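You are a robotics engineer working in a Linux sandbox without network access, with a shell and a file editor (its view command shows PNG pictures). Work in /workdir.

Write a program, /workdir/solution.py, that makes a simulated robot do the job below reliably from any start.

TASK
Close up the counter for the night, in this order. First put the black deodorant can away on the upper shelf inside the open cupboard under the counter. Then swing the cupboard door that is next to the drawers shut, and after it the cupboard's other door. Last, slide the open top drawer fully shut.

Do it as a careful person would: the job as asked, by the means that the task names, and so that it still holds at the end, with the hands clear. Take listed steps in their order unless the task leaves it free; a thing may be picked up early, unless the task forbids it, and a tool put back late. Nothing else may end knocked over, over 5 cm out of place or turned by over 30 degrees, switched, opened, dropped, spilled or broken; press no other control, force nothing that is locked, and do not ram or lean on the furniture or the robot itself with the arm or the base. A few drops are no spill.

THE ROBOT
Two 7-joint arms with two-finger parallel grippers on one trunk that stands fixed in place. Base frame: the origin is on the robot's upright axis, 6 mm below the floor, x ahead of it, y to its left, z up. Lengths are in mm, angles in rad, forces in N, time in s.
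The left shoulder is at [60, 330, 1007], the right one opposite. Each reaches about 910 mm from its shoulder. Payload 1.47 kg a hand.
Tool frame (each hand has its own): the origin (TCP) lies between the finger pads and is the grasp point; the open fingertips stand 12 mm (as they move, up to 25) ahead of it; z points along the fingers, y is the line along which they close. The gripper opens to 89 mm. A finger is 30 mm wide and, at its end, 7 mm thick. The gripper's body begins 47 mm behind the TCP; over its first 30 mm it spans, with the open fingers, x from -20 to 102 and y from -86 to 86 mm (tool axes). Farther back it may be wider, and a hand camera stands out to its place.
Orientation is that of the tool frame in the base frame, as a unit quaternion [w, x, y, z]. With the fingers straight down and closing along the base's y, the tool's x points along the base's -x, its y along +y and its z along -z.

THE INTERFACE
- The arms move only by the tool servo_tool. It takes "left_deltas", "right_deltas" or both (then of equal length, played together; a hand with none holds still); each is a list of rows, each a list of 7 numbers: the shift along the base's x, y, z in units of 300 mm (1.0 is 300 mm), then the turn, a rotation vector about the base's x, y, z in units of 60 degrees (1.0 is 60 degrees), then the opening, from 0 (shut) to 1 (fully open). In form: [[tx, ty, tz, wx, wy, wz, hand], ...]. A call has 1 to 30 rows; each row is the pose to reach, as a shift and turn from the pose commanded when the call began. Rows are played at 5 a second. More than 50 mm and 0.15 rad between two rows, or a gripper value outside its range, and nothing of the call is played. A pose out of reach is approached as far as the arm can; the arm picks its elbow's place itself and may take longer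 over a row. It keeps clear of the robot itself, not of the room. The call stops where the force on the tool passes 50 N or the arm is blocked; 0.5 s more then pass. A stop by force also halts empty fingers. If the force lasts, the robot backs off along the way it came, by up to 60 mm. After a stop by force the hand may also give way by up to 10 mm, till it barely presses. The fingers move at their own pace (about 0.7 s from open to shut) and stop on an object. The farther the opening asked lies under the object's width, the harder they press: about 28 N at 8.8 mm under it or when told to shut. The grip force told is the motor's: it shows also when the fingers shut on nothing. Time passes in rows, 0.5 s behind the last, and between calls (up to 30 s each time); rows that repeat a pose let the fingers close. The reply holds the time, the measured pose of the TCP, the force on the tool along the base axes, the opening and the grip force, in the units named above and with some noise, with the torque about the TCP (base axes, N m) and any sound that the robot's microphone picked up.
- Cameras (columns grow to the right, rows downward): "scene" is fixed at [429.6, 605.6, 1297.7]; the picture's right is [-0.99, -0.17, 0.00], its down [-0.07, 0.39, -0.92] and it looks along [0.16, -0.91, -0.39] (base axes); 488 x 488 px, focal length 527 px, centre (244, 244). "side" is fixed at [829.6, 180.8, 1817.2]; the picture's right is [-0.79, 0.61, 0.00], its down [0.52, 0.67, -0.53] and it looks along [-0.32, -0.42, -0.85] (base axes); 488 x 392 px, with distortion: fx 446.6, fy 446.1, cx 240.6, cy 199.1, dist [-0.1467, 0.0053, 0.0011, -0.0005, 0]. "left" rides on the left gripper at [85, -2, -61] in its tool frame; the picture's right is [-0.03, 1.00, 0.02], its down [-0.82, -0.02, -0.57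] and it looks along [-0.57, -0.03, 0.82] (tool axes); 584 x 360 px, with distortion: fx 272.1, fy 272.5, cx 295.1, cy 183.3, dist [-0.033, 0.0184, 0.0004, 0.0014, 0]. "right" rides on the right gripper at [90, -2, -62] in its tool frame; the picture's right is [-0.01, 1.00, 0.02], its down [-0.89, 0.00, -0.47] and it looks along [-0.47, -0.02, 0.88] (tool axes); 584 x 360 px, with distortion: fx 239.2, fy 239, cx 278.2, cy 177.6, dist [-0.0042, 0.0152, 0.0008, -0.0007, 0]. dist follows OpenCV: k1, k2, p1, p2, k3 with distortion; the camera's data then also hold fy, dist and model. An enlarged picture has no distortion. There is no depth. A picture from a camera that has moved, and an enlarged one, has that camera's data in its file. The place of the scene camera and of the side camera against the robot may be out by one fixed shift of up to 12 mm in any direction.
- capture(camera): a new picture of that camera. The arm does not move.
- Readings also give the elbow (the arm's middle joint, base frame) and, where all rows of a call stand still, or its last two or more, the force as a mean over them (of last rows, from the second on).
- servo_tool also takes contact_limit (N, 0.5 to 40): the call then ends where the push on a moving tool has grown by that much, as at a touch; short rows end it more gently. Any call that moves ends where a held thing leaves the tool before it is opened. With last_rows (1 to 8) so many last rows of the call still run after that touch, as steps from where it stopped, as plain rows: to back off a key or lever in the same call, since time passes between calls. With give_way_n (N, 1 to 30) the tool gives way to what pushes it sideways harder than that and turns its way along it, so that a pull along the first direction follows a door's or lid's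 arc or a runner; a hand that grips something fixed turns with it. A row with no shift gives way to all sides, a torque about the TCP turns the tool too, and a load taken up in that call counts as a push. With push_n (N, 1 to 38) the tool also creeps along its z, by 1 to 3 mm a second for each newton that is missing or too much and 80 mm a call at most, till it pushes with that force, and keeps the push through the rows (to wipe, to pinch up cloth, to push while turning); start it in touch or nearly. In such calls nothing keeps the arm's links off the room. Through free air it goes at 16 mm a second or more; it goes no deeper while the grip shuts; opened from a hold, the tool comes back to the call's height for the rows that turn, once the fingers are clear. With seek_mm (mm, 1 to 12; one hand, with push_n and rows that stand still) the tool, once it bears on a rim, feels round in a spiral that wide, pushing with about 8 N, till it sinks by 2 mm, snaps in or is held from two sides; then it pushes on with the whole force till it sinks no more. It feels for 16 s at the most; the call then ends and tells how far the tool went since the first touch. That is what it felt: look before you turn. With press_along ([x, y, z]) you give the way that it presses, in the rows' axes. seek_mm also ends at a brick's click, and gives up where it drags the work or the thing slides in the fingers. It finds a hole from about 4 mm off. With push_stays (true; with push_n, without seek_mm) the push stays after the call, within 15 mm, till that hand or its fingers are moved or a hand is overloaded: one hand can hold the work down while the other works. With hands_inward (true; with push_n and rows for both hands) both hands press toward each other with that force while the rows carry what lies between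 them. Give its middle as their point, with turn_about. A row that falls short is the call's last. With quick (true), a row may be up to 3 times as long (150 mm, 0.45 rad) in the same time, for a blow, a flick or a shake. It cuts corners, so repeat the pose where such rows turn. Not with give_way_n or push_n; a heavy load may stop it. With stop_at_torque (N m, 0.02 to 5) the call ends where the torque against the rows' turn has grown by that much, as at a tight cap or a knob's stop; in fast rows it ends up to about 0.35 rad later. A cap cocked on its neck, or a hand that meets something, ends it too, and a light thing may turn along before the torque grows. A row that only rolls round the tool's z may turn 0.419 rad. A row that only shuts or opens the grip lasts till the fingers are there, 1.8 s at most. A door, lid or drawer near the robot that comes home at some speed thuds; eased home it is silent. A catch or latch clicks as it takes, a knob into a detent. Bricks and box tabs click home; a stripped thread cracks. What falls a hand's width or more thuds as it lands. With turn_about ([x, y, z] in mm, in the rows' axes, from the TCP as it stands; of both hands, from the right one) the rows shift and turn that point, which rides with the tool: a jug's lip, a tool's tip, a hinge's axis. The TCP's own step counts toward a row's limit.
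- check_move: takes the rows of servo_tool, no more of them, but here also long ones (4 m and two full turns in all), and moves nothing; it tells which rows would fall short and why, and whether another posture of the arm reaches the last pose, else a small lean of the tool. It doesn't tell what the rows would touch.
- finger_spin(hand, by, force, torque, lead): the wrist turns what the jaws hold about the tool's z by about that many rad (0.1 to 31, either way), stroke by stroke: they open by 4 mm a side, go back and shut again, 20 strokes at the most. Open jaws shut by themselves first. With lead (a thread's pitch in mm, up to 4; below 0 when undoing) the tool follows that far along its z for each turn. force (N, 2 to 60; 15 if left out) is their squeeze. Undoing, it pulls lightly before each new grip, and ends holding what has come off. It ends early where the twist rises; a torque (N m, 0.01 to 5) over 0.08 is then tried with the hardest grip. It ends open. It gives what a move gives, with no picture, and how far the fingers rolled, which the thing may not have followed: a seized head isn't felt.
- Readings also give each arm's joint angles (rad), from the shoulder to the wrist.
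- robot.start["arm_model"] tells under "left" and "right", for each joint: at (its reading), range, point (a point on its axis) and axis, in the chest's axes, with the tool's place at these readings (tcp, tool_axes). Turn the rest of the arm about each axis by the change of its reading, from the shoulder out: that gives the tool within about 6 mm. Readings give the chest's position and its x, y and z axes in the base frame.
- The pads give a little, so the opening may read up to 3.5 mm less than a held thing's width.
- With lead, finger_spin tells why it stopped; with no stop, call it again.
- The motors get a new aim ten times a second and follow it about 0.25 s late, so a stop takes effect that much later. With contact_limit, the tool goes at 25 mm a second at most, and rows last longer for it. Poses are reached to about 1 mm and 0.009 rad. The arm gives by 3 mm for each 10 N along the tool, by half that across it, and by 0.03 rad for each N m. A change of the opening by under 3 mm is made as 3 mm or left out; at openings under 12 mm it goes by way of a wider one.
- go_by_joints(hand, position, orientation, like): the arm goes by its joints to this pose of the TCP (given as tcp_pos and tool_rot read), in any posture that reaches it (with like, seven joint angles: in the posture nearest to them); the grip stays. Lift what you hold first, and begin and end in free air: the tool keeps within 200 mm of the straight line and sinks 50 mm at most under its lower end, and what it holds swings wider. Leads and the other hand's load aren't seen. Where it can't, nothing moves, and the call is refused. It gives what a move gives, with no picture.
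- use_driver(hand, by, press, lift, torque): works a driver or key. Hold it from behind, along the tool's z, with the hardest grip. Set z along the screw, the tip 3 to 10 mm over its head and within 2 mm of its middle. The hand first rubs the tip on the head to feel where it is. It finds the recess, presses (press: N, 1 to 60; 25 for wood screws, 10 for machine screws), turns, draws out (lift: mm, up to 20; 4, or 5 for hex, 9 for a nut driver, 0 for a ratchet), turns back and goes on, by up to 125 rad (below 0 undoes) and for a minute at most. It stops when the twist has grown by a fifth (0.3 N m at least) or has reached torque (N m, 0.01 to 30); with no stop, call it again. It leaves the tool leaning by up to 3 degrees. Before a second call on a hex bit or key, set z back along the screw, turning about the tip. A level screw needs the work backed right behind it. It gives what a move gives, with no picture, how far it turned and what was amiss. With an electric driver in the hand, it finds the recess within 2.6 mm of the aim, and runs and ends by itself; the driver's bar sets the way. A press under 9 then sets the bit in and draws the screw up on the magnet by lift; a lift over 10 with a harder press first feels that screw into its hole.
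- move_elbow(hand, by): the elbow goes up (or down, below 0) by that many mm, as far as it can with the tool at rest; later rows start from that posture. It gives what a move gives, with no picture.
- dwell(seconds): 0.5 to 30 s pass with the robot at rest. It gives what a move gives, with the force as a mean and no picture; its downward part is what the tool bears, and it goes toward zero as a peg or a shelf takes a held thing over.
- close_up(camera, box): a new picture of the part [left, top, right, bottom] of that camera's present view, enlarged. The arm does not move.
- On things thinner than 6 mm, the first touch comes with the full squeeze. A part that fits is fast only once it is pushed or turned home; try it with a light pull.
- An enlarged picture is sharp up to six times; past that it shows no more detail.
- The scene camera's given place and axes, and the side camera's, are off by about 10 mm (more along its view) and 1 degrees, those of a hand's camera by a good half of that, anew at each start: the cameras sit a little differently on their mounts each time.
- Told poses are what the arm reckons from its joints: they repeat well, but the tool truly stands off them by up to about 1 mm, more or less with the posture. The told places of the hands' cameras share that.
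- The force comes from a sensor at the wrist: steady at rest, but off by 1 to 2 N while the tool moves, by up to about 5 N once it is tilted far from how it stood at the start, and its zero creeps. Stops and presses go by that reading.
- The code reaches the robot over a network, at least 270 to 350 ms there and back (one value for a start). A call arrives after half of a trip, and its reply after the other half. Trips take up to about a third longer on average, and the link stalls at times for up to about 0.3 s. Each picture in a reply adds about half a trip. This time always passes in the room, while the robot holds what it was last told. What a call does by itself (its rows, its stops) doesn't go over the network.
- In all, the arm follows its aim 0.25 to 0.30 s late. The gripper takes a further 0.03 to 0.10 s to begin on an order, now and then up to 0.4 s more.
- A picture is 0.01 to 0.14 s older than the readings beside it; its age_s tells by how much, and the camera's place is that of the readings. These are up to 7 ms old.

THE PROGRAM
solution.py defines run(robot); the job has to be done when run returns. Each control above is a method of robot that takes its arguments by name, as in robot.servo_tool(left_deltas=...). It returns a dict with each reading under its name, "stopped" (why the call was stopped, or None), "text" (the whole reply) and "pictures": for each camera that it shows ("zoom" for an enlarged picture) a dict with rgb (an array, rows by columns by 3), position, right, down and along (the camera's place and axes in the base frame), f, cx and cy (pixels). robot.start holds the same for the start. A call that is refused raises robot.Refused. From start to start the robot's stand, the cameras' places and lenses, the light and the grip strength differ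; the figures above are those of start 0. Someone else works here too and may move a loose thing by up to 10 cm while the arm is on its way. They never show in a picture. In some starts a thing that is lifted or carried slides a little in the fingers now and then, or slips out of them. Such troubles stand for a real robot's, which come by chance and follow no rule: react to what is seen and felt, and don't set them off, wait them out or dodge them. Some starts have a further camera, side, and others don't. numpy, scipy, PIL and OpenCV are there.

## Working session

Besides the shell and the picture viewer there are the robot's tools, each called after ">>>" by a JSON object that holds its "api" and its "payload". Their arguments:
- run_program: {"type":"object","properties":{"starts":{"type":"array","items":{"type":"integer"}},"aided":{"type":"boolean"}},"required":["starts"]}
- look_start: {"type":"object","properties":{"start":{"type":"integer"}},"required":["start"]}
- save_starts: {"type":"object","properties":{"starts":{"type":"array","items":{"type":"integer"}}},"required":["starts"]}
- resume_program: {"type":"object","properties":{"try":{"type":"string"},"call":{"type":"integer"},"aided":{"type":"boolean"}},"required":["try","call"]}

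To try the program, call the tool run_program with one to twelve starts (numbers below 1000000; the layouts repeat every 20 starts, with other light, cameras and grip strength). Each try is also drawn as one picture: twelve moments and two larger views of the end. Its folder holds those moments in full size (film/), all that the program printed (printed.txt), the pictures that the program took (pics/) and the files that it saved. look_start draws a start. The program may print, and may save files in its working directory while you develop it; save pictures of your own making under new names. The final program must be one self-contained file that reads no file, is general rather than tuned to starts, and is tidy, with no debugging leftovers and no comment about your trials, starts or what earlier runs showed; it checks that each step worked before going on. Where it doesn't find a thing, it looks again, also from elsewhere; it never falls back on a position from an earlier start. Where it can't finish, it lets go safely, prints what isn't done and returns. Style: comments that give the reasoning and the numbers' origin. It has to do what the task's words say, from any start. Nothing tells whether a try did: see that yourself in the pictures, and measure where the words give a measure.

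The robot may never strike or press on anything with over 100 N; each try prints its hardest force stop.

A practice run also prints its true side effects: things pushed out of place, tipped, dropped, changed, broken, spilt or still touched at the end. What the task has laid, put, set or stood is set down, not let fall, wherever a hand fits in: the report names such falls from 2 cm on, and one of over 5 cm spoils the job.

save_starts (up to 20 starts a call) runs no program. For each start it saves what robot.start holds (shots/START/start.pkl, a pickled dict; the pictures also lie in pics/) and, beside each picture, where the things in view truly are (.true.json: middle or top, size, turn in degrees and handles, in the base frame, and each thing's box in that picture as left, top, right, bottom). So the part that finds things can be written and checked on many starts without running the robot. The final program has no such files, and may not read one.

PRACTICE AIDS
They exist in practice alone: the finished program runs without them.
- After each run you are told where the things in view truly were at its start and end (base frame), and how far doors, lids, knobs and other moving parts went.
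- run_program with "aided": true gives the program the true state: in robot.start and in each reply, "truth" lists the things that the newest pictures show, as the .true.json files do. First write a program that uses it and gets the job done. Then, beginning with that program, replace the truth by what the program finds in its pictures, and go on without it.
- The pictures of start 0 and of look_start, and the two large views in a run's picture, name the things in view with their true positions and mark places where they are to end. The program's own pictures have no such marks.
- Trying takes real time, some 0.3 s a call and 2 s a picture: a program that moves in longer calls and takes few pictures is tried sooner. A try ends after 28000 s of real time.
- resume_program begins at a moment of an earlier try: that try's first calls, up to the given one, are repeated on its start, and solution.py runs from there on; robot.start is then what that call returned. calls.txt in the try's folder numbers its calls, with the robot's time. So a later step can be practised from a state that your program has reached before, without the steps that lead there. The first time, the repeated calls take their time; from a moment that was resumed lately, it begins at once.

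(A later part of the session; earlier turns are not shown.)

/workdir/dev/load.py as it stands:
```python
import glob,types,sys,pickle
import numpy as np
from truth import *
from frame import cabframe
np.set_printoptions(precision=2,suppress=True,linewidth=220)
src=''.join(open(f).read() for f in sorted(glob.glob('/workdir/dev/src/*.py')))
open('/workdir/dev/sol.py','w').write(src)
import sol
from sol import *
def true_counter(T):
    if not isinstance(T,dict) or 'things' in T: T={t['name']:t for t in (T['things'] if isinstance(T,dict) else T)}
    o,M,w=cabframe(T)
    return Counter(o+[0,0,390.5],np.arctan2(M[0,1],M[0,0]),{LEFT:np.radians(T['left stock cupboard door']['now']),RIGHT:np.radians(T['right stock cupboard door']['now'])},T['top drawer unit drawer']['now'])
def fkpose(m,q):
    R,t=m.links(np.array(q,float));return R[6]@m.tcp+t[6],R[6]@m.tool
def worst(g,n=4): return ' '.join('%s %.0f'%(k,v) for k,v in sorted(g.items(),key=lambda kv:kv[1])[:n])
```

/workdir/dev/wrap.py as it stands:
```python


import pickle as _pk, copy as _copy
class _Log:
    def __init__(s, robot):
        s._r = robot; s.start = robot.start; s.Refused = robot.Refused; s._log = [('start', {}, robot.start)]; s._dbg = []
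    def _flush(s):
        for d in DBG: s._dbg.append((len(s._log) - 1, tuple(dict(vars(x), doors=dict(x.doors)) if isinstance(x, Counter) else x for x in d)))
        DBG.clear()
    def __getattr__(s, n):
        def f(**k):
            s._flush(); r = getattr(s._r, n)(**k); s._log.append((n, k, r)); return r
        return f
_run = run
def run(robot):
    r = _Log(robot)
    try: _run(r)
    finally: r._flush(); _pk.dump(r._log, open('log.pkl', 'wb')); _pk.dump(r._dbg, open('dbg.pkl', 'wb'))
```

View /workdir/out/a.png

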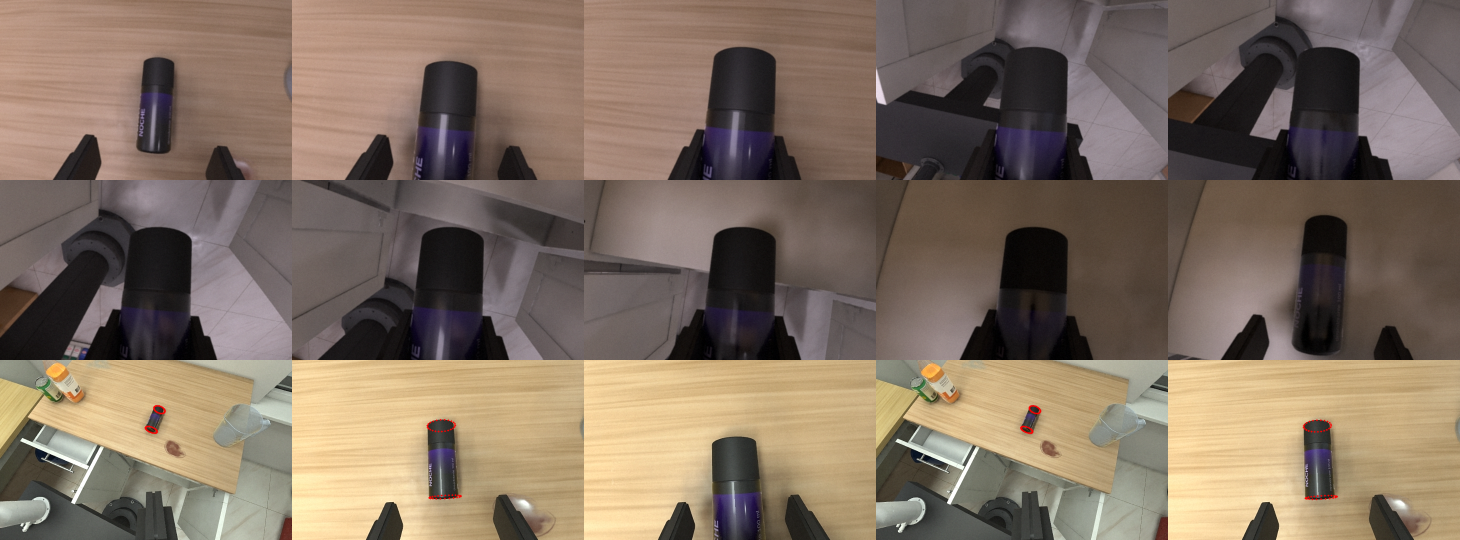

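```bash
cd /workdir/dev; wc -l src/*.py wrap.py; cat src/10_head.py src/20_arm.py src/25_view.py
```

```text
  142 src/10_head.py
   92 src/20_arm.py
   73 src/25_view.py
   91 src/30_hand.py
  127 src/40_counter.py
  114 src/50_things.py
  341 src/60_job.py
   18 wrap.py
  998 total
"""Close up the counter: can onto the upper shelf, both doors shut, drawer shut."""
import itertools

import cv2
import numpy as np
from scipy import ndimage
from scipy.optimize import least_squares
from scipy.spatial.transform import Rotation

UP = np.array([0.0, 0.0, 1.0])

WORKTOP = ((-29, -301, -30), (577, 700, 0))
SHELF = ((35, -277, -398), (559, 277, -380))
HINGE_V = 297.5
DOOR_WIDTH = 296.0
FRONT_TOP, DOOR_FOOT, FRONT_THICK = -33.0, -745.0, 18.0
DRAWER_V, DRAWER_FOOT = (302.0, 698.0), -175.0
LEFT, RIGHT = 1, -1

USUAL_HEIGHT = 906.0
WOOD_STEP = 0.15
ONE_EDGE, BOTH_EDGES = 0.38, 0.65
DBG = []
CAN_LENGTH, CAN_RADIUS = 123.0, 23.3
TIP_AHEAD = 25.0
FINGER_HALF = 15.0
FULL_OPENING = 89.0


class Unfinished(Exception):
    """A step cannot be done; the message says why."""


def turn(rotvec):
    return Rotation.from_rotvec(rotvec).as_matrix()


def turn_between(start, end):
    return Rotation.from_matrix(end @ start.T).as_rotvec()


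def level(heading):
    """The level unit vector of a heading (rad from the x axis)."""
    return np.array([np.cos(heading), np.sin(heading), 0.0])


def heading_of(vector):
    return np.arctan2(vector[1], vector[0])


def aim(heading, tilt_deg):
    """Tool axes with the fingers swung from straight down toward a heading, camera on top."""
    tilt = np.radians(tilt_deg)
    z = np.sin(tilt) * level(heading) - np.cos(tilt) * UP
    x = np.cos(tilt) * level(heading) + np.sin(tilt) * UP
    return np.column_stack([x, np.cross(z, x), z])


def in_steps(poses, step_mm, step_rad):
    """The poses after the first, with poses put between them so that no step is longer than given."""
    steps = []
    for (p0, r0), (p1, r1) in zip(poses, poses[1:]):
        swing = turn_between(r0, r1)
        count = int(np.ceil(max(np.linalg.norm(p1 - p0) / step_mm, np.linalg.norm(swing) / step_rad, 1e-6)))
        steps += [(p0 + (p1 - p0) * s, turn(swing * s) @ r0) for s in np.arange(1, count + 1) / count]
    return steps


class Box:
    """A box from corner `low` to corner `high` in a frame whose axes are the rows of `axes`."""

    def __init__(self, origin, axes, low, high):
        self.origin, self.axes = np.asarray(origin, float), np.asarray(axes, float)
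        self.low, self.high = np.asarray(low, float), np.asarray(high, float)

    def to_base(self, points):
        return self.origin + np.asarray(points, float) @ self.axes

    def from_base(self, points):
        return (points - self.origin) @ self.axes.T

    def distance(self, points):
        local = self.from_base(points)
        outside = np.maximum(self.low - local, local - self.high)
        return np.linalg.norm(np.maximum(outside, 0), axis=-1) + np.minimum(outside.max(axis=-1), 0)

    def hides(self, eye, points):
        """Whether the box, less a skin of 0.5 mm so that it spares its own edges, is in the line of sight."""
        start = self.from_base(eye)
        way = self.from_base(points) - start + 1e-9
        a, b = (self.low + 0.5 - start) / way, (self.high - 0.5 - start) / way
        enters, leaves = np.minimum(a, b).max(axis=-1), np.maximum(a, b).min(axis=-1)
        return (enters < leaves) & (enters < 1) & (leaves > 0)


class Counter:
    """Where the counter stands and how far its doors (rad) and its top drawer (mm) are open."""

    def __init__(self, origin, yaw, doors=None, drawer=0.0):
        self.origin, self.yaw = np.array(origin, float), yaw
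        self.doors, self.drawer = doors or {LEFT: 0.0, RIGHT: 0.0}, drawer
        self.axes = np.array([level(yaw), level(yaw + np.pi / 2), UP])

    def to_base(self, points):
        return self.origin + np.asarray(points, float) @ self.axes

    def from_base(self, points):
        return (points - self.origin) @ self.axes.T

    def box(self, low, high):
        return Box(self.origin, self.axes, low, high)

    def door(self, side, angle=None):
        """A door's leaf; its axes run from the hinge to the free edge, out of its front, and up."""
        angle = self.doors[side] if angle is None else angle
        sin, cos = np.sin(angle), np.cos(angle)
        axes = np.array([[-sin, -side * cos, 0], [-cos, side * sin, 0], UP]) @ self.axes
        return Box(self.to_base([0, side * HINGE_V, 0]), axes, (0, -FRONT_THICK, DOOR_FOOT), (DOOR_WIDTH, 0, FRONT_TOP))

    def drawer_front(self, out=None):
        """The drawer's front; its axes run along it, out of it, and up, like a door's."""
        out = self.drawer if out is None else out
        axes = np.array([[0, 1, 0], [-1, 0, 0], UP]) @ self.axes
        return Box(self.to_base([-out, DRAWER_V[0], 0]), axes,
                   (0, -FRONT_THICK, DRAWER_FOOT), (DRAWER_V[1] - DRAWER_V[0], 0, FRONT_TOP))

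    def parts(self):
        """Every part that the arm could meet, by name."""
        parts = {
            "worktop": self.box(*WORKTOP),
            "top rail": self.box((20, -300, -50), (120, 300, -30)),
            "shelf": self.box(*SHELF),
            "end wall": self.box((20, -300, -750), (580, -280, -30)),
            "drawer unit": self.box((20, 280, -750), (580, 700, -30)),
            "lower drawers": self.box((-45, 302, -750), (20, 698, DRAWER_FOOT)),
            "drawer": self.box((-self.drawer, DRAWER_V[0], DRAWER_FOOT), (20, DRAWER_V[1], FRONT_TOP)),
            "drawer handle": self.box((-self.drawer - 45, 385, -110), (-self.drawer, 615, -96)),
        }
        for side, name in ((LEFT, "left door"), (RIGHT, "right door")):
            leaf = parts[name] = self.door(side)
            parts[name + " handle"] = Box(leaf.origin, leaf.axes, (254, 0, -243), (267, 45, -62))
        return parts


ARM_BALLS = (
    (1, (0, 85, 0), 50), (1, (0, 85, 65), 48), (1, (0, 88, 125), 48), (1, (0, 0, 125), 50),
    (2, (0, 0, 200), 46), (2, (25, 15, 245), 46), (2, (52, 35, 293), 50),
    (3, (52, -65, 293), 50), (3, (15, -68, 335), 45), (3, (-25, -68, 375), 45), (3, (-25, 0, 375), 47),
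    (3, (-25, 0, 420), 44), (4, (-25, 0, 460), 43), (4, (-25, 0, 495), 43), (4, (-25, -40, 540), 37),
    (4, (-25, -60, 590), 37), (4, (-25, -55, 635), 43), (5, (-25, 25, 635), 45), (5, (-101, 0, 635), 47),
    (5, (-101, 0, 690), 43))
HAND_BALLS = (
    ((0, 0, -145), 43), ((0, 20, -105), 40), ((0, -20, -105), 40), ((0, 30, -68), 24), ((0, -30, -68), 24),
    ((0, 58, -58), 20), ((0, -58, -58), 20), ((-38, 0, -92), 22), ((62, 0, -92), 12), ((98, 0, -70), 24))


class ArmModel:
    """Foretells the joint angles along a path, and how near the links then come to things."""

    def __init__(self, start, hand):
        model = start["arm_model"][hand]
        chest, chest_axes = np.array(start["chest position"]), np.array(start["chest axes"])
        self.at, self.range = np.array(model["at"]), np.array(model["range"])
        self.range[4] = -2.1, 2.1
        self.points = chest + np.array(model["point"]) @ chest_axes
        self.axes = np.array(model["axis"]) @ chest_axes
        self.axes /= np.linalg.norm(self.axes, axis=1, keepdims=True)
        self.tcp = chest + np.array(model["tcp"]) @ chest_axes
        self.tool = (np.array(model["tool_axes"]) @ chest_axes).T
        self.shoulder = self.points[0]
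        self.cross = np.array([np.cross(np.eye(3), axis) for axis in self.axes])
        turns, shifts = self.links(np.zeros(7))
        balls = [(link, turns[link].T @ (self.shoulder + at - shifts[link]), size) for link, at, size in ARM_BALLS]
        balls += [(6, self.tcp + self.tool @ at, size) for at, size in HAND_BALLS]
        self.ball_link, self.ball_at, self.ball_size = (np.array(column) for column in zip(*balls))

    def links(self, joints):
        """Each link's turn and shift from where it was at the start."""
        change = (joints - self.at)[:, None, None]
        own = np.eye(3) + np.sin(change) * self.cross + (1 - np.cos(change)) * (self.cross @ self.cross)
        shifts = self.points - np.einsum("nij,nj->ni", own, self.points)
        for i in range(1, 7):
            shifts[i] = shifts[i - 1] + own[i - 1] @ shifts[i]
            own[i] = own[i - 1] @ own[i]
        return own, shifts

    def solve(self, joints, pose):
        """The joint angles of a nearby pose by the least joint motion, or None if it is out of reach."""
        for _ in range(25):
            turns, shifts = self.links(joints)
            tcp = turns[6] @ self.tcp + shifts[6]
            rest = pose[1] @ (turns[6] @ self.tool).T
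            error = np.concatenate([(pose[0] - tcp) / 300, 0.5 * (rest - rest.T)[[2, 0, 1], [1, 2, 0]]])
            if error @ error < 1e-6:
                return joints
            axes = np.einsum("nij,nj->ni", turns, self.axes)
            levers = tcp - np.einsum("nij,nj->ni", turns, self.points) - shifts
            jacobian = np.hstack([np.cross(axes, levers) / 300, axes]).T
            joints = joints + jacobian.T @ np.linalg.solve(jacobian @ jacobian.T + 1e-3 * np.eye(6), error)
        return None

    def trace(self, joints, poses):
        """The joint angles along a path that begins at poses[0], or None if a joint would reach its end."""
        trace = []
        for pose in in_steps(poses, 25, 0.1):
            joints = self.solve(joints, pose)
            if joints is None or np.any(joints < self.range[:, 0] + 0.1) or np.any(joints > self.range[:, 1] - 0.1):
                return None
            trace.append(joints)
        return np.array(trace)

    def balls(self, trace):
        centres = []
        for joints in trace:
            turns, shifts = self.links(joints)
            centres.append(np.einsum("nij,nj->ni", turns[self.ball_link], self.ball_at) + shifts[self.ball_link])
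        return np.array(centres)

    def gaps(self, trace, boxes, loose=()):
        centres = self.balls(trace)
        gaps = {name: (box.distance(centres) - self.ball_size).min() for name, box in {**boxes, **STAND}.items()}
        outer, inner = self.ball_link >= 4, self.ball_link <= 1
        apart = np.linalg.norm(centres[:, outer, None] - centres[:, None, inner], axis=-1)
        gaps["self"] = (apart - self.ball_size[outer, None] - self.ball_size[inner]).min()
        column = Box(self.shoulder, np.eye(3), (0, 0, -267), (0, 0, 0))
        gaps["column"] = (column.distance(centres[:, outer]) - self.ball_size[outer] - 52).min()
        gap = min([(box.distance(centres) - self.ball_size).min() for box in loose], default=np.inf)
        gaps["loose"] = max(gap, 9 + gap / 10)
        return gaps


STAND = {"plate": Box((0, 0, 0), np.eye(3), (-120, -480, 690), (170, 480, 740)),
         "mast": Box((0, 0, 0), np.eye(3), (-90, -28, 740), (-34, 28, 1450)),
         "head": Box((0, 0, 0), np.eye(3), (-100, -100, 1430), (30, 100, 1580))}


class View:
    """A hand camera's picture, and where in it the points of the base frame lie."""

    def __init__(self, hand, picture):
        self.hand = hand
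        self.tcp, self.tool = hand.pose
        self.mount_place = self.tool.T @ (picture["position"] - self.tcp)
        self.mount_axes = self.tool.T @ np.column_stack([picture[key] for key in ("right", "down", "along")])
        self.focal = np.array([picture["f"], picture.get("fy", picture["f"])], float)
        self.centre = np.array([picture["cx"], picture["cy"]], float) - 0.5
        self.dist = np.array(picture.get("dist", np.zeros(5)), float)
        rgb = cv2.GaussianBlur(np.asarray(picture["rgb"], np.float32), (0, 0), 0.7) + 8
        self.light = np.log(rgb.mean(axis=2))
        self.warmth = np.log(rgb[..., 0] / rgb[..., 2])
        self.green = np.log(rgb[..., 1]) - self.light
        half = hand.width / 2
        self.fingers = [Box(self.tcp, self.tool.T * [[1], [side], [1]], (-20, half - 6, -90), (20, wide, ahead))
                        for side in (1, -1)
                        for wide, ahead in ((half + 15, 28), (half + 26, -3), (half + 45, -25), (92, -45))]

    def camera(self, mount_error=None):
        """The camera's place and axes, given the shift and turn by which it sits off its told place."""
        error = self.hand.mount_error if mount_error is None else mount_error
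        return self.tcp + self.tool @ (self.mount_place + error[:3]), self.tool @ turn(error[3:]) @ self.mount_axes

    def project(self, points, mount_error=None):
        """Columns and rows of points, by OpenCV's lens model; what is behind the camera lands far outside."""
        eye, axes = self.camera(mount_error)
        local = (points - eye) @ axes
        x, y = np.moveaxis(np.clip(local[..., :2] / np.maximum(local[..., 2:], 1e-3), -9, 9), -1, 0)
        k1, k2, p1, p2, k3 = self.dist
        r2 = np.minimum(x * x + y * y, 2.6)
        gain = 1 + r2 * (k1 + r2 * (k2 + r2 * k3))
        bent = [x * gain + 2 * p1 * x * y + p2 * (r2 + 2 * x * x), y * gain + p1 * (r2 + 2 * y * y) + 2 * p2 * x * y]
        return np.stack(bent, axis=-1) * self.focal + self.centre

    def points_at(self, height):
        """For each pixel, the point at that height which it shows; far away if its ray doesn't go down."""
        rows, columns = self.light.shape
        bent = (grid(range(rows), range(columns))[..., ::-1] - self.centre) / self.focal
        straight = cv2.undistortPoints(bent.reshape(-1, 1, 2), np.eye(3), self.dist).reshape(rows, columns, 2)
        eye, axes = self.camera()
        rays = straight @ axes.T[:2] + axes[:, 2]
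        return eye + rays * (height - eye[2]) / np.minimum(rays[..., 2:], -1e-3)

    def shows(self, points, boxes=()):
        """Whether points are in the picture, with neither a finger nor one of the boxes before them."""
        pixels, eye = self.project(points), self.camera()[0]
        shown = np.all((pixels > 2) & (pixels < np.array(self.light.shape[::-1]) - 3), axis=-1)
        for box in (*self.fingers, *boxes):
            shown &= ~box.hides(eye, points)
        return shown

    def sample(self, image, points, boxes=()):
        """An image's values where the points show; NaN where they don't."""
        return np.where(self.shows(points, boxes), at_pixels(image, self.project(points)), np.nan)


def at_pixels(image, pixels):
    return ndimage.map_coordinates(image, [pixels[..., 1], pixels[..., 0]], order=1, mode="nearest")


def grid(*ranges):
    """All points whose coordinates come from the given lists, coordinates last."""
    return np.stack(np.meshgrid(*ranges, indexing="ij"), axis=-1).astype(float)


def mean_of_seen(values, axis):
    """The mean of the values that are not NaN; NaN where there are none."""
    count = np.isfinite(values).sum(axis)
    return np.where(count > 0, np.nansum(values, axis) / np.maximum(count, 1), np.nan)
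```

```bash
cd /workdir/dev; cat src/30_hand.py src/50_things.py
```

```text
class Hand:
    """One arm: its latest readings, and moves along paths of poses (place, tool axes)."""

    def __init__(self, robot, name):
        self.robot, self.name = robot, name
        self.readings = robot.start
        self.model = ArmModel(robot.start, name)
        self.opening = self.width
        self.mount_error = np.zeros(6)
        self.first_view = View(self, robot.start["pictures"][name])

    def read(self, what):
        return np.array(self.readings[f"{self.name}_{what}"], float)

    @property
    def pose(self):
        return self.read("tcp_pos"), Rotation.from_quat(np.roll(self.read("tool_rot"), -1)).as_matrix()

    @property
    def width(self):
        return float(self.read("gripper_width"))

    @property
    def joints(self):
        return self.read("joint angles")

    def rows(self, poses):
        place, axes = self.pose
        grip = float(np.clip(self.opening / FULL_OPENING, 0, 1))
        return [[*((p - place) / 300).tolist(), *(turn_between(axes, r) / (np.pi / 3)).tolist(), grip]
                for p, r in poses]

    def play(self, poses, **options):
        for first in range(0, len(poses), 30):
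            rows = {f"{self.name}_deltas": self.rows(poses[first:first + 30])}
            self.readings = self.robot.servo_tool(**rows, **options)
            if self.readings["stopped"]:
                return self.readings["stopped"]
        return None

    def follow(self, poses, speed=150.0, **options):
        """Goes through the poses at that speed (mm/s). Gives why the move was stopped, or None."""
        steps = in_steps([self.pose, *poses], speed / 5, min(0.14, speed / 1200))
        return self.play(steps + steps[-1:], **options)

    def move(self, poses, speed=150.0):
        stopped = self.follow(poses, speed)
        if stopped:
            raise Unfinished(f"the {self.name} arm was stopped ({stopped})")

    def set_opening(self, width):
        self.opening = width
        return self.play([self.pose] * 3)

    def raise_elbow(self, by=200):
        self.readings = self.robot.move_elbow(hand=self.name, by=by)

    def look(self):
        return View(self, self.robot.capture(camera=self.name)["pictures"][self.name])

    def pose_to_see(self, eye, target, roll):
        """The pose that puts the camera at `eye`, aimed at `target` and rolled about its line of sight."""
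        sight = target - eye
        camera = aim(heading_of(sight), np.degrees(np.arctan2(np.hypot(*sight[:2]), -sight[2])))
        camera = camera @ turn([0, 0, roll + np.pi / 2])
        axes = camera @ self.first_view.mount_axes.T
        return eye - axes @ self.first_view.mount_place, axes

    def room(self, path, boxes, loose):
        trace = self.model.trace(self.joints, [self.pose, *path])
        if trace is None:
            return -np.inf
        gaps = self.model.gaps(trace, boxes, loose)
        jump = np.abs(np.diff(trace, axis=0, prepend=[self.joints])).max()
        self.dbg = (min((round(float(min(v, 999))), k) for k, v in gaps.items()), round(float(jump), 2))  # DEBUG
        return min(gaps.values()) * min(1, 0.22 / max(jump, 0.01))

    def best_path(self, paths, boxes, loose=(), enough=30):
        best, most = None, 0.0
        dbg = None  # DEBUG
        for i, path in enumerate(paths):
            room = self.room(path, boxes, loose)
            if room > most:
                best, most = path, room
                dbg = (i, self.dbg)  # DEBUG
            if most >= enough:
                break
        DBG.append(('path', round(most), dbg))
        return best


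class Can:
    """The can as a cylinder that lies on its side, on a surface at height `floor`."""

    def __init__(self, x, y, heading, length, radius, floor):
        self.middle = np.array([x, y, floor + radius])
        self.heading, self.length, self.radius = heading, length, radius

    def ends(self, toward=UP):
        """The middles of its two ends, the farther one in the direction `toward` last."""
        ends = self.middle + np.outer([-0.5, 0.5], level(self.heading)) * self.length
        return ends if level(self.heading) @ toward >= 0 else ends[::-1]

    def rims(self):
        angles = np.linspace(0, 2 * np.pi, 24, endpoint=False)[:, None]
        ring = self.radius * (np.cos(angles) * level(self.heading + np.pi / 2) + np.sin(angles) * UP)
        return np.vstack([end + ring for end in self.ends()])

    def lies_as(self, other, toward, within):
        apart = np.linalg.norm(self.ends(toward)[1] - other.ends(toward)[1])
        return apart < within and abs(np.sin(self.heading - other.heading)) < 0.17


def outside_hull(pixels, corners):
    """How far each pixel lies outside the convex hull of the corners (below 0 inside it)."""
    hull = corners[cv2.convexHull(corners.astype(np.float32), returnPoints=False).ravel()]
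    sides = np.roll(hull, -1, axis=0) - hull
    normals = sides[:, ::-1] * [1, -1] / (np.linalg.norm(sides, axis=1, keepdims=True) + 1e-9)
    return (pixels @ normals.T - (hull * normals).sum(axis=1)).max(axis=1)


def fit_can(view, rim, patch, floor):
    """Fits the can's silhouette to a dark patch's rim (pixels); `patch` holds its points at half the can's height.

    Gives the can and how badly it fits: the mean miss in mm, plus what its size is off by.
    """
    middle = patch.mean(axis=0)
    eye, axes = view.camera()
    mm_per_pixel = (middle - eye) @ axes[:, 2] / view.focal[0]

    def residuals(x):
        misses = outside_hull(rim, view.project(Can(*x, floor).rims())) * mm_per_pixel
        return np.concatenate([misses, [(x[3] - CAN_LENGTH) / 6, (x[4] - CAN_RADIUS) / 1.5]])

    long_way = heading_of(np.linalg.eigh(np.cov(patch[:, :2].T))[1][:, 1])
    fit = least_squares(residuals, [*middle[:2], long_way, CAN_LENGTH, CAN_RADIUS], loss="soft_l1",
                        x_scale=[10, 10, 0.2, 10, 3], max_nfev=25)
    odd_size = max(6 * abs(fit.x[3] / CAN_LENGTH - 1), 10 * abs(fit.x[4] / CAN_RADIUS - 1))
    return Can(*fit.x, floor), np.abs(fit.fun[:-2]).mean() + odd_size


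def patches_of(mask):
    """The convex hulls of a mask's larger patches, each as a mask; print and highlights are closed over first."""
    mask = cv2.morphologyEx(mask.astype(np.uint8), cv2.MORPH_CLOSE, np.ones((5, 5), np.uint8))
    mask = cv2.morphologyEx(mask, cv2.MORPH_OPEN, np.ones((3, 3), np.uint8))
    contours = cv2.findContours(mask, cv2.RETR_EXTERNAL, cv2.CHAIN_APPROX_SIMPLE)[0]
    return [cv2.fillPoly(np.zeros_like(mask), [cv2.convexHull(contour)], 1) > 0
            for contour in contours if cv2.contourArea(contour) > 150]


def find_can(view, counter, surface, least_shown=0.75):
    """The can on the worktop or on the shelf (`surface` is that part's corners), or None."""
    low, high = np.array(surface, float)
    floor = counter.origin[2] + high[2]
    points = view.points_at(floor + CAN_RADIUS)
    local = counter.from_base(points)[..., :2]
    area = np.all((local > low[:2]) & (local < high[:2]), axis=-1) & view.shows(points, [counter.box(*WORKTOP)])
    if area.sum() < 2000:
        return None
    light, warmth, green = (image - np.median(image[area]) for image in (view.light, view.warmth, view.green))
    if surface is WORKTOP:
        masks = [(light < -0.55) & (warmth < limit) & (green < 0.12) | (warmth < -0.5) for limit in (-0.08, 0.3)]
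    else:
        masks = [light < limit for limit in (-0.3, -0.45, -0.6, -0.8, -1.0)]
    well_inside = ndimage.binary_erosion(area, iterations=3)
    fits = []
    for patch in (patch for mask in masks for patch in patches_of(mask & area)):
        rim = np.argwhere(patch & ~ndimage.binary_erosion(patch) & well_inside)[:, ::-1].astype(float)
        if len(rim) > 40:
            can, misfit = fit_can(view, rim, points[patch], floor)
            if view.shows(np.linspace(*can.ends(), 20)).mean() >= least_shown:
                fits.append((can, misfit))
    DBG.append(('can', sorted(round(float(f[1]), 1) for f in fits)))
    can, misfit = min(fits, key=lambda fit: fit[1], default=(None, np.inf))
    return can if misfit < 4 else None


def standing_things(views, counter):
    """Boxes round what stands on the worktop: places where an upright column shows no wood in any view."""
    cell = 10
    us, vs = np.arange(-20, 450, cell), np.arange(-290, 690, cell)
    points = counter.to_base(grid(us, vs, np.arange(5, 110, 15)))
    bare = []
    for view in views:
        light, warmth = view.sample(view.light, points), view.sample(view.warmth, points)
        if np.isfinite(warmth[..., 0]).mean() > 0.2:
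            wood = np.abs(warmth - np.nanmedian(warmth[..., 0])) < 0.08
            black = light < np.nanmedian(light[..., 0]) - 0.7
            bare.append(np.where(np.isfinite(warmth), wood | black, np.nan))
    taken = np.nan_to_num(mean_of_seen(bare, 0), nan=1).mean(axis=-1) < 0.12
    patches = ndimage.find_objects(ndimage.label(ndimage.binary_opening(taken))[0])
    return [counter.box((us[u][0], vs[v][0], 0), (us[u][-1], vs[v][-1], 160)) for u, v in patches]


def shelf_clutter(view, counter):
    """The places (u, v) on the front half of the shelf that something stands on or hides."""
    points = grid(np.arange(45, 300, 5), np.arange(-255, 256, 5), [SHELF[1][2]]).reshape(-1, 3)
    taken = np.zeros(len(points), bool)
    for image, least in ((view.light, 0.03), (view.green, 0.012), (view.warmth, 0.025)):
        slope = view.sample(ndimage.gaussian_gradient_magnitude(image, 1.5), counter.to_base(points),
                            [counter.box(*WORKTOP)])
        taken |= ~(slope < max(least, 4 * np.nanmedian(slope)))
    return points[taken, :2]
```

```bash
cd /workdir/dev; cat src/60_job.py; cat wrap.py; cat replay.py dbg.py pics.py
```

```text
GRIP_TILT, GRIP_FROM_END, GRIP_HEIGHT, GRIP_OPENING = 40, 45.0, 30.0, 78.0
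TOUCH_HEIGHT = 22.5
PLACE_DEPTH = 110.0
PUSH_TILT, PUSH_HEIGHT, PUSH_RADIUS = 45, -80.0, 212.0
DOOR_NAMES = {LEFT: "left door", RIGHT: "right door"}


def grip_pose(can, toward):
    near, far = can.ends(toward)
    heading = heading_of(far - near)
    return near + GRIP_FROM_END * level(heading) + (GRIP_HEIGHT - can.radius) * UP, aim(heading, GRIP_TILT)


def drawn_back(pose, back, up=0.0):
    """A pose moved back along its fingers, and up."""
    return pose[0] - back * pose[1][:, 2] + up * UP, pose[1]


def tip_pose(front, along, height, axes, gap=0.0):
    """The pose in which the shut fingers' foremost corner is `gap` off a front, their end's middle at that place."""
    out = front.axes[1]
    stand_off = FINGER_HALF * abs(out @ axes[:, 0]) + 7 * abs(out @ axes[:, 1])
    return front.to_base([along, stand_off + gap, height]) - TIP_AHEAD * axes[:, 2], axes


def park_left_arm(robot):
    left = Hand(robot, "left")
    spot = left.model.shoulder + 300 * level(0.25) + 310 * UP
    paths = ([drawn_back(left.pose, 40), (spot, aim(np.pi + roll, 0))] for roll in (0.5, 0, 1, -0.5, 1.5, -1))
    path = left.best_path(paths, {})
    if path is None:
        raise Unfinished("the left arm has no way to the side")
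    left.move(path, 200)


class Job:
    def __init__(self, robot):
        self.robot = robot
        self.hand = Hand(robot, "right")
        self.shoulder = self.hand.model.shoulder
        self.views = []
        self.counter = None
        self.things = []
        self.clutter = None

    def facing(self):
        return heading_of(self.counter.to_base([0, 50, 0]) - self.shoulder)

    def aloft(self, heading, out, up, tilt):
        return self.shoulder + out * level(heading) + up * UP, aim(heading, tilt)

    def plan(self, paths, touching=None, enough=30):
        parts = {name: box for name, box in self.counter.parts().items() if name not in (touching, f"{touching} handle")}
        return self.hand.best_path(paths, parts, self.things, enough)

    def go_aloft(self, heading, out, up, tilt):
        """Swings the hand round the shoulder to a pose high over the counter."""
        now = heading_of(self.hand.pose[0] - self.shoulder)
        headings = np.linspace(now, heading, 2 + int(abs(heading - now) / 0.6))[1:]
        self.hand.move([self.aloft(each, out, up, tilt) for each in headings], 200)

    def look_over(self, heading):
        self.go_aloft(heading, 320, 310, 45)
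        return self.hand.look()

    def look_at_front(self, swing=0.0):
        self.go_aloft(self.facing() + swing, 300, 170, 35)
        return self.hand.look()

    def get_ready(self, swing=0.0):
        for more in (-0.1, 0.5):
            self.go_aloft(self.facing() + swing + more, 330, 150, 15)
            self.hand.raise_elbow()
        self.go_aloft(self.facing() + swing, 330, 150, 15)

    def find_counter(self):
        hand = self.hand
        hand.opening = 0
        place, axes = hand.pose
        rolls = -np.sign(hand.joints[6]) * np.linspace(0, np.pi, 11)
        if hand.play([(place, axes @ turn([0, 0, roll])) for roll in rolls]):
            raise Unfinished("the hand could not be turned")
        self.go_aloft(0, 320, 150, 20)
        hand.raise_elbow()
        for headings in ((0.3, -0.45), (-1.1, 0.9)):
            self.views += [self.look_over(heading) for heading in headings]
            self.counter, agreeing = fit_counter(self.views, search_worktop(self.views, self.shoulder))
            DBG.append(('fit', round(agreeing, 2), self.counter))
            if agreeing > 0.6:
                return
        raise Unfinished("the counter was not found")

    def look_inside(self):
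        at = self.counter.to_base
        path = self.plan([self.hand.pose_to_see(at([-230, v, z]), at([330, 0, -380]), np.radians(roll))]
                         for z in (130, 170) for roll in (-130, 130, -100, 100) for v in (40, -20, 100))
        if path is None:
            raise Unfinished("there is no room to look into the cupboard")
        self.hand.move(path, 170)
        return self.hand.look()

    def survey(self):
        park_left_arm(self.robot)
        self.find_counter()
        self.views.append(self.look_at_front(0.25))
        for swing in (-0.35, -0.8, 0.7):
            self.views.append(self.look_at_front(swing))
            counter, _ = fit_counter(self.views, self.counter)
            doors = {side: search_door(self.views, counter, side, ONE_EDGE) for side in (LEFT, RIGHT)}
            drawer = search_drawer(self.views, counter)
            if None not in (*doors.values(), drawer):
                break
        if None in doors.values():
            raise Unfinished("the cupboard's doors were not seen open")
        self.counter = Counter(counter.origin, counter.yaw, doors, drawer or 40.0)
        self.get_ready()
        inside = self.look_inside()
        self.views.append(inside)
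        self.counter, _ = fit_counter(self.views, self.counter)
        DBG.append(('fit', round(_, 2), self.counter))
        self.things = standing_things(self.views, self.counter)
        self.clutter = shelf_clutter(inside, self.counter)
        self.get_ready()

    def locate_can(self):
        self.hand.opening = 0
        for swing in (0.0, 0.6, -0.6, 0.0):
            can = find_can(self.look_over(self.facing() + swing), self.counter, WORKTOP)
            if can is not None:
                return can
        raise Unfinished("the can is not to be seen on the worktop")

    def holds_can(self):
        return abs(self.hand.width - 2 * CAN_RADIUS) < 9

    def hover_over(self, can):
        hand = self.hand
        for _ in range(6):
            grips = [grip_pose(can, sign * (can.middle - self.shoulder)) for sign in (1, -1)]
            path = self.plan([drawn_back(grip, 90, 30), grip] for grip in grips)
            if path is None:
                raise Unfinished("the can lies where the hand cannot take it")
            hand.opening = GRIP_OPENING
            hand.move(path[:1])
            seen = find_can(hand.look(), self.counter, WORKTOP)
            if seen is None or seen.lies_as(can, hand.pose[1][:, 2], 20):
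                return seen
            can = seen
        return None

    def grip(self, can):
        hand = self.hand
        place, axes = grip_pose(can, hand.pose[1][:, 2])
        if hand.follow([drawn_back((place, axes), 50, 18), (place + 18 * UP, axes)], 25, contact_limit=5):
            return False
        seen = find_can(hand.look(), self.counter, WORKTOP, least_shown=0.3)
        if seen is None or not seen.lies_as(can, axes[:, 2], 14):
            return False
        if not hand.follow([(place - 35 * UP, axes)], 10, contact_limit=4):
            return False
        height = hand.pose[0][2] - TOUCH_HEIGHT
        hand.move([(np.array([*place[:2], height + GRIP_HEIGHT]), axes)], 40)
        hand.set_opening(0)
        if self.holds_can():
            self.counter, _ = fit_counter(self.views, self.counter, height)
            DBG.append(('fit', round(_, 2), self.counter))
        return self.holds_can()

    def pick_up(self):
        hand = self.hand
        can = self.locate_can()
        self.get_ready()
        can = self.hover_over(can)
        if can is None:
            return False
        if not self.grip(can):
            hand.set_opening(GRIP_OPENING)
            hand.move([drawn_back(hand.pose, 60, 60)], 80)
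            return False
        stopped = hand.follow([drawn_back(hand.pose, 0, 70)], 80)
        hand.look()  # DEBUG
        return not stopped and self.holds_can()

    def free_lanes(self):
        lanes = np.array([90, 60, 120, 30, 0, -30, 150, -60, -90, -120, -150])
        bed = grid(np.linspace(0, CAN_LENGTH, 7) + PLACE_DEPTH - GRIP_FROM_END, lanes)
        gaps = np.linalg.norm(bed[..., None, :] - self.clutter, axis=-1).min(axis=(0, 2), initial=np.inf)
        DBG.append(('lanes', gaps.round().tolist()))
        if gaps.max() < 60:
            raise Unfinished("there is no free place on the upper shelf")
        return lanes[gaps >= min(120, gaps.max() - 10)][:3]

    def way_in(self, lane, lean, side, heading):
        at, inward = self.counter.to_base, self.counter.yaw + lean
        rest = SHELF[1][2] + GRIP_HEIGHT
        return [(at([-100, side, -260]), aim(heading, 15)),
                (at([-15, (side + lane) / 2, -290]), aim((heading + inward) / 2, GRIP_TILT - 11)),
                (at([PLACE_DEPTH, lane, rest + 35]), aim(inward, GRIP_TILT)),
                (at([PLACE_DEPTH, lane, rest]), aim(inward, GRIP_TILT))]

    def way_down_and_in(self, lane, shift, twist):
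        at = self.counter.to_base
        u, v, _ = self.counter.from_base(self.shoulder)
        side = np.interp(-190, [u, PLACE_DEPTH], [v, lane]) + shift
        heading = heading_of(at([-190, side, 0]) - self.shoulder) + twist
        return [(at([-190, side, 100]), aim(heading, 0)), (at([-190, side, -80]), aim(heading, -10)),
                (at([-175, side, -190]), aim(heading, -7)), *self.way_in(lane, 0, side, heading)]

    def carry_in(self):
        hand, lanes = self.hand, self.free_lanes()
        path = self.plan(self.way_down_and_in(lane, shift, twist)
                         for lane in lanes for shift in (0, 40, -40) for twist in (0, 0.26, -0.26))
        if path is None:
            raise Unfinished("there is no room for the arm before the cupboard")
        passed = []
        for pose in path[:-1]:
            stopped = hand.follow([pose], 110)
            hand.look()  # DEBUG
            if stopped or not self.holds_can():
                hand.move(passed[::-1] or [drawn_back(hand.pose, 0, 30)], 110)
                if self.holds_can():
                    raise Unfinished(f"the arm was stopped on its way to the shelf ({stopped})")
                return False
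            passed.append(pose)
        touched = hand.follow([drawn_back(path[-1], 0, -20)], 12, contact_limit=4)
        DBG.append(('set down', bool(touched), self.counter.from_base(hand.pose[0]).round(1).tolist()))
        hand.set_opening(GRIP_OPENING)
        hand.move([drawn_back(hand.pose, 55)], 50)
        can = find_can(hand.look(), self.counter, SHELF, 0.6)
        DBG.append(('on shelf', can and self.counter.from_base(can.middle).round(1).tolist()))
        hand.move(passed[-2::-1], 130)
        return True

    def put_can_away(self):
        self.survey()
        for _ in range(6):
            if self.pick_up() and self.carry_in():
                return
        raise Unfinished("the can did not stay in the fingers")

    def press_home(self, home):
        hand, inward = self.hand, self.counter.axes[0]
        for force in (15, 36):
            stopped = hand.follow([(home[0] + (10 + force / 3) * inward, home[1])], 12, contact_limit=force)
            short = (home[0] - hand.pose[0]) @ inward
            DBG.append(('press', force, bool(stopped), round(short, 1)))
            if not stopped or short < 4:
                break
        return bool(stopped) and short < 8

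    def push_shut(self, name, strokes):
        hand = self.hand
        start = hand.pose
        inward = self.counter.axes[0]

        def whole(stroke):
            clear = (stroke[-1][0] - 90 * inward + 60 * UP, stroke[-6][1])
            return [drawn_back(stroke[0], 0, 160), drawn_back(stroke[0], 0, 45), *stroke,
                    stroke[-2], clear, drawn_back(clear, 0, 100), start]

        path = self.plan(map(whole, strokes), name, 15)
        if path is None:
            raise Unfinished(f"there is no room for the arm at the {name}")
        hand.move(path[:2])
        if hand.follow(path[2:3], 25, contact_limit=5) or hand.follow(path[3:-5], 100):
            hand.move([drawn_back(hand.pose, 40), drawn_back(hand.pose, 40, 130)], 100)
            return False
        shut = self.press_home(path[-5])
        hand.move(path[-4:], 120)
        return shut

    def pushing_axes(self, tilt, lean, twist=0.0):
        return turn(lean * self.counter.axes[0]) @ aim(self.counter.yaw + twist, tilt)

    def door_sweep(self, side, twist, last_lean, last_radius):
        counter = self.counter
        first_radius = np.clip(counter.drawer + 75, PUSH_RADIUS, 275) if side == LEFT else PUSH_RADIUS
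        path = []
        for angle in np.linspace(np.degrees(counter.doors[side]) + 6, 0, 21):
            wide = np.interp(angle, [25, 90], [0, 1])
            tilt = np.interp(angle, [0, 22, 90], [PUSH_TILT, 8, 0])
            axes = self.pushing_axes(tilt, (1 - wide) * last_lean, wide * twist)
            radius = np.interp(angle, [20, 50, 75], [last_radius, PUSH_RADIUS, first_radius])
            height = np.interp(angle, [0, 22], [PUSH_HEIGHT, -52])
            path.append(tip_pose(counter.door(side, np.radians(angle)), radius, height, axes))
        return path

    def door_sweeps(self, side):
        endings = ((0, 212), (-0.35, 212), (0.35, 212), (-0.35, 160), (0.52, 212), (-0.52, 160), (-0.52, 120))
        for twist, (lean, radius) in itertools.product((0, 0.8), endings):
            yield self.door_sweep(side, side * twist, side * lean, radius)

    def shut_door(self, side):
        self.hand.opening = 0
        for _ in range(3):
            self.get_ready()
            felt_shut = self.push_shut(DOOR_NAMES[side], self.door_sweeps(side))
            views = [self.look_at_front(swing * side) for swing in (0.4, -0.1)]
            angle = search_door(views, self.counter, side, BOTH_EDGES if felt_shut else ONE_EDGE)
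            if felt_shut and angle is None:
                self.counter.doors[side] = 0.0
                return
            self.counter.doors[side] = angle or self.counter.doors[side]
        raise Unfinished(f"the {DOOR_NAMES[side]} did not go shut")

    def drawer_pushes(self):
        for along, lean in itertools.product((198, 120, 45), (0, 0.35)):
            stroke = []
            for out in np.linspace(self.counter.drawer + 25, 0, 11):
                axes = self.pushing_axes(np.interp(out, [25, 150], [PUSH_TILT, 25]), lean)
                height = np.interp(out, [25, 150], [PUSH_HEIGHT, -62])
                stroke.append(tip_pose(self.counter.drawer_front(out), along, height, axes))
            yield stroke

    def shut_drawer(self):
        for _ in range(3):
            self.get_ready(0.4)
            felt_shut = self.push_shut("drawer", self.drawer_pushes())
            out = search_drawer([self.look_at_front(swing) for swing in (0.7, 0.3)], self.counter)
            if felt_shut and out is None:
                self.counter.drawer = 0.0
                return
            self.counter.drawer = out or self.counter.drawer
        raise Unfinished("the drawer did not go shut")


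def run(robot):
    job = Job(robot)
    steps = [("put the can on the upper shelf", job.put_can_away),
             ("shut the door next to the drawers", lambda: job.shut_door(LEFT)),
             ("shut the other door", lambda: job.shut_door(RIGHT)),
             ("shut the top drawer", job.shut_drawer)]
    for index, (_, step) in enumerate(steps):
        try:
            step()
        except (Unfinished, robot.Refused) as trouble:
            print(f"Stopped: {trouble}. Not done: {'; '.join(name for name, _ in steps[index:])}.")
            return
    print("Done: the can is on the upper shelf, and both doors and the drawer are shut.")


import pickle as _pk, copy as _copy
class _Log:
    def __init__(s, robot):
        s._r = robot; s.start = robot.start; s.Refused = robot.Refused; s._log = [('start', {}, robot.start)]; s._dbg = []
    def _flush(s):
        for d in DBG: s._dbg.append((len(s._log) - 1, tuple(dict(vars(x), doors=dict(x.doors)) if isinstance(x, Counter) else x for x in d)))
        DBG.clear()
    def __getattr__(s, n):
        def f(**k):
            s._flush(); r = getattr(s._r, n)(**k); s._log.append((n, k, r)); return r
        return f
_run = run
def run(robot):
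    r = _Log(robot)
    try: _run(r)
    finally: r._flush(); _pk.dump(r._log, open('log.pkl', 'wb')); _pk.dump(r._dbg, open('dbg.pkl', 'wb'))
from load import *
import pickle,glob,types,cv2,time
import lib
def things(r):
    t = r['truth']; return {x['name']: x for x in (t['things'] if isinstance(t, dict) else t)}
def runs(prefix):
    for f in sorted(glob.glob(f'/workdir/runs/{prefix}*/log.pkl')):
        L=pickle.load(open(f,'rb'))
        hand=Hand(types.SimpleNamespace(start=L[0][2]),'right');V=[];T={}
        for i,(n,k,r) in enumerate(L):
            if 'truth' in r: T.update(things(r))
            if 'right_tcp_pos' in r: hand.readings=r
            if n=='capture' and k['camera']=='right':
                v=View(hand,r['pictures']['right']);v.rgb=r['pictures']['right']['rgb'];v.T=dict(T);v.call=i;V.append(v)
        yield f.split('/')[-2],hand,V,L
def draw(v,pts,sc=2,col=(0,0,255),im=None):
    if im is None: im=cv2.resize(np.ascontiguousarray(v.rgb[...,::-1]).astype(np.uint8),None,fx=sc,fy=sc,interpolation=cv2.INTER_CUBIC)
    for p in v.project(np.reshape(pts,(-1,3))): cv2.circle(im,tuple((((p+.5)*sc-.5)*16).astype(int).tolist()),20,col,-1,cv2.LINE_AA,4)
    return im
def cerr(c,t): return np.r_[t.axes@(c.origin-t.origin),np.degrees([c.yaw-t.yaw,c.doors[1]-t.doors[1],c.doors[-1]-t.doors[-1]]),c.drawer-t.drawer].round(1)
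def canerr(can,T,c):
    if can is None: return None
    d=T['deodorant can'];h=np.radians(d['yaw']-90);m=np.array(d['centre'])
    if 'deodorant cap' in T: a=np.array(T['deodorant cap']['centre'])-m;m=m+5.7*a/np.linalg.norm(a)
    return np.r_[c.axes@(can.middle-m),np.degrees(np.arctan(np.tan(can.heading-h))),can.length-d['size'][2]-11.5,can.radius-d['size'][0]/2].round(1)
def fitted(name,hand,V):
    D=pickle.load(open(f'/workdir/runs/{name}/dbg.pkl','rb'));i,c=[(i,d[2]) for i,d in D if d[0]=='fit' and d[2]['drawer']][0]
    W=[v for v in V if v.call<=i]
    return fit_counter(W,Counter(c['origin'],c['yaw'],c['doors'],c['drawer']))[0],W
from replay import *
import sys,re
kinds=sys.argv[2].split(',') if len(sys.argv)>2 else None
for f in sorted(glob.glob(f'/workdir/runs/{sys.argv[1]}*/dbg.pkl')):
    D=pickle.load(open(f,'rb'));L=pickle.load(open(f.replace('dbg','log'),'rb'));T={}
    for n,k,r in L[:30]:
        if 'truth' in r: T.update(things(r))
    t=true_counter(T) if T else None;o=[]
    for i,(n,k,r) in enumerate(L):
        if r.get('stopped') and 'contact_limit' not in k: D.append((i,('STOP',r['stopped'][:60])))
        m=re.findall(r'heard: (\w+)',r.get('text',''))
        if m: D.append((i,('heard',m[0])))
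    for i,d in sorted(D,key=lambda x:x[0]):
        if kinds and d[0] not in kinds: continue
        if d[0]=='fit': c=d[2];d=(d[0],d[1],cerr(Counter(c['origin'],c['yaw'],c['doors'],c['drawer']),t)[:7 if c['drawer'] else 4].tolist() if t else '')
        if d[0]=='can': d=('can',d[1][:2])
        o.append(f'{i}:'+re.sub(r"np\.\w+\(([^)]*)\)",r"\1",' '.join(map(str,d))).replace(', ',',').replace("'",''))
    print(f.split('/')[-2][9:],'|',' '.join(o))
import sys,pickle,glob
from lib import *
def logs(run): return [(f.split('/')[-2],pickle.load(open(f,'rb'))) for f in sorted(glob.glob(f'/workdir/runs/{run}*/log.pkl'))]
if __name__=='__main__':
    sc=float(sys.argv[2]);ims=[]
    for name,L in logs(sys.argv[1]):
        P=[(i,r['pictures'][k['camera']]) for i,(n,k,r) in enumerate(L) if n=='capture']
        sel=eval(sys.argv[3]) if len(sys.argv)>3 else range(len(P))
        for j in sel:
            if j>=len(P) or not P: continue
            im=bgr(P[j][1],sc);cv2.putText(im,f'{name[9:]} {j}:{P[j][0]}',(3,18),0,0.6,(0,0,255),2);ims.append(im)
    cv2.imwrite('/workdir/out/a.png',mont(ims,int(sys.argv[4]) if len(sys.argv)>4 else max(1,int(1900//ims[0].shape[1]))))
```

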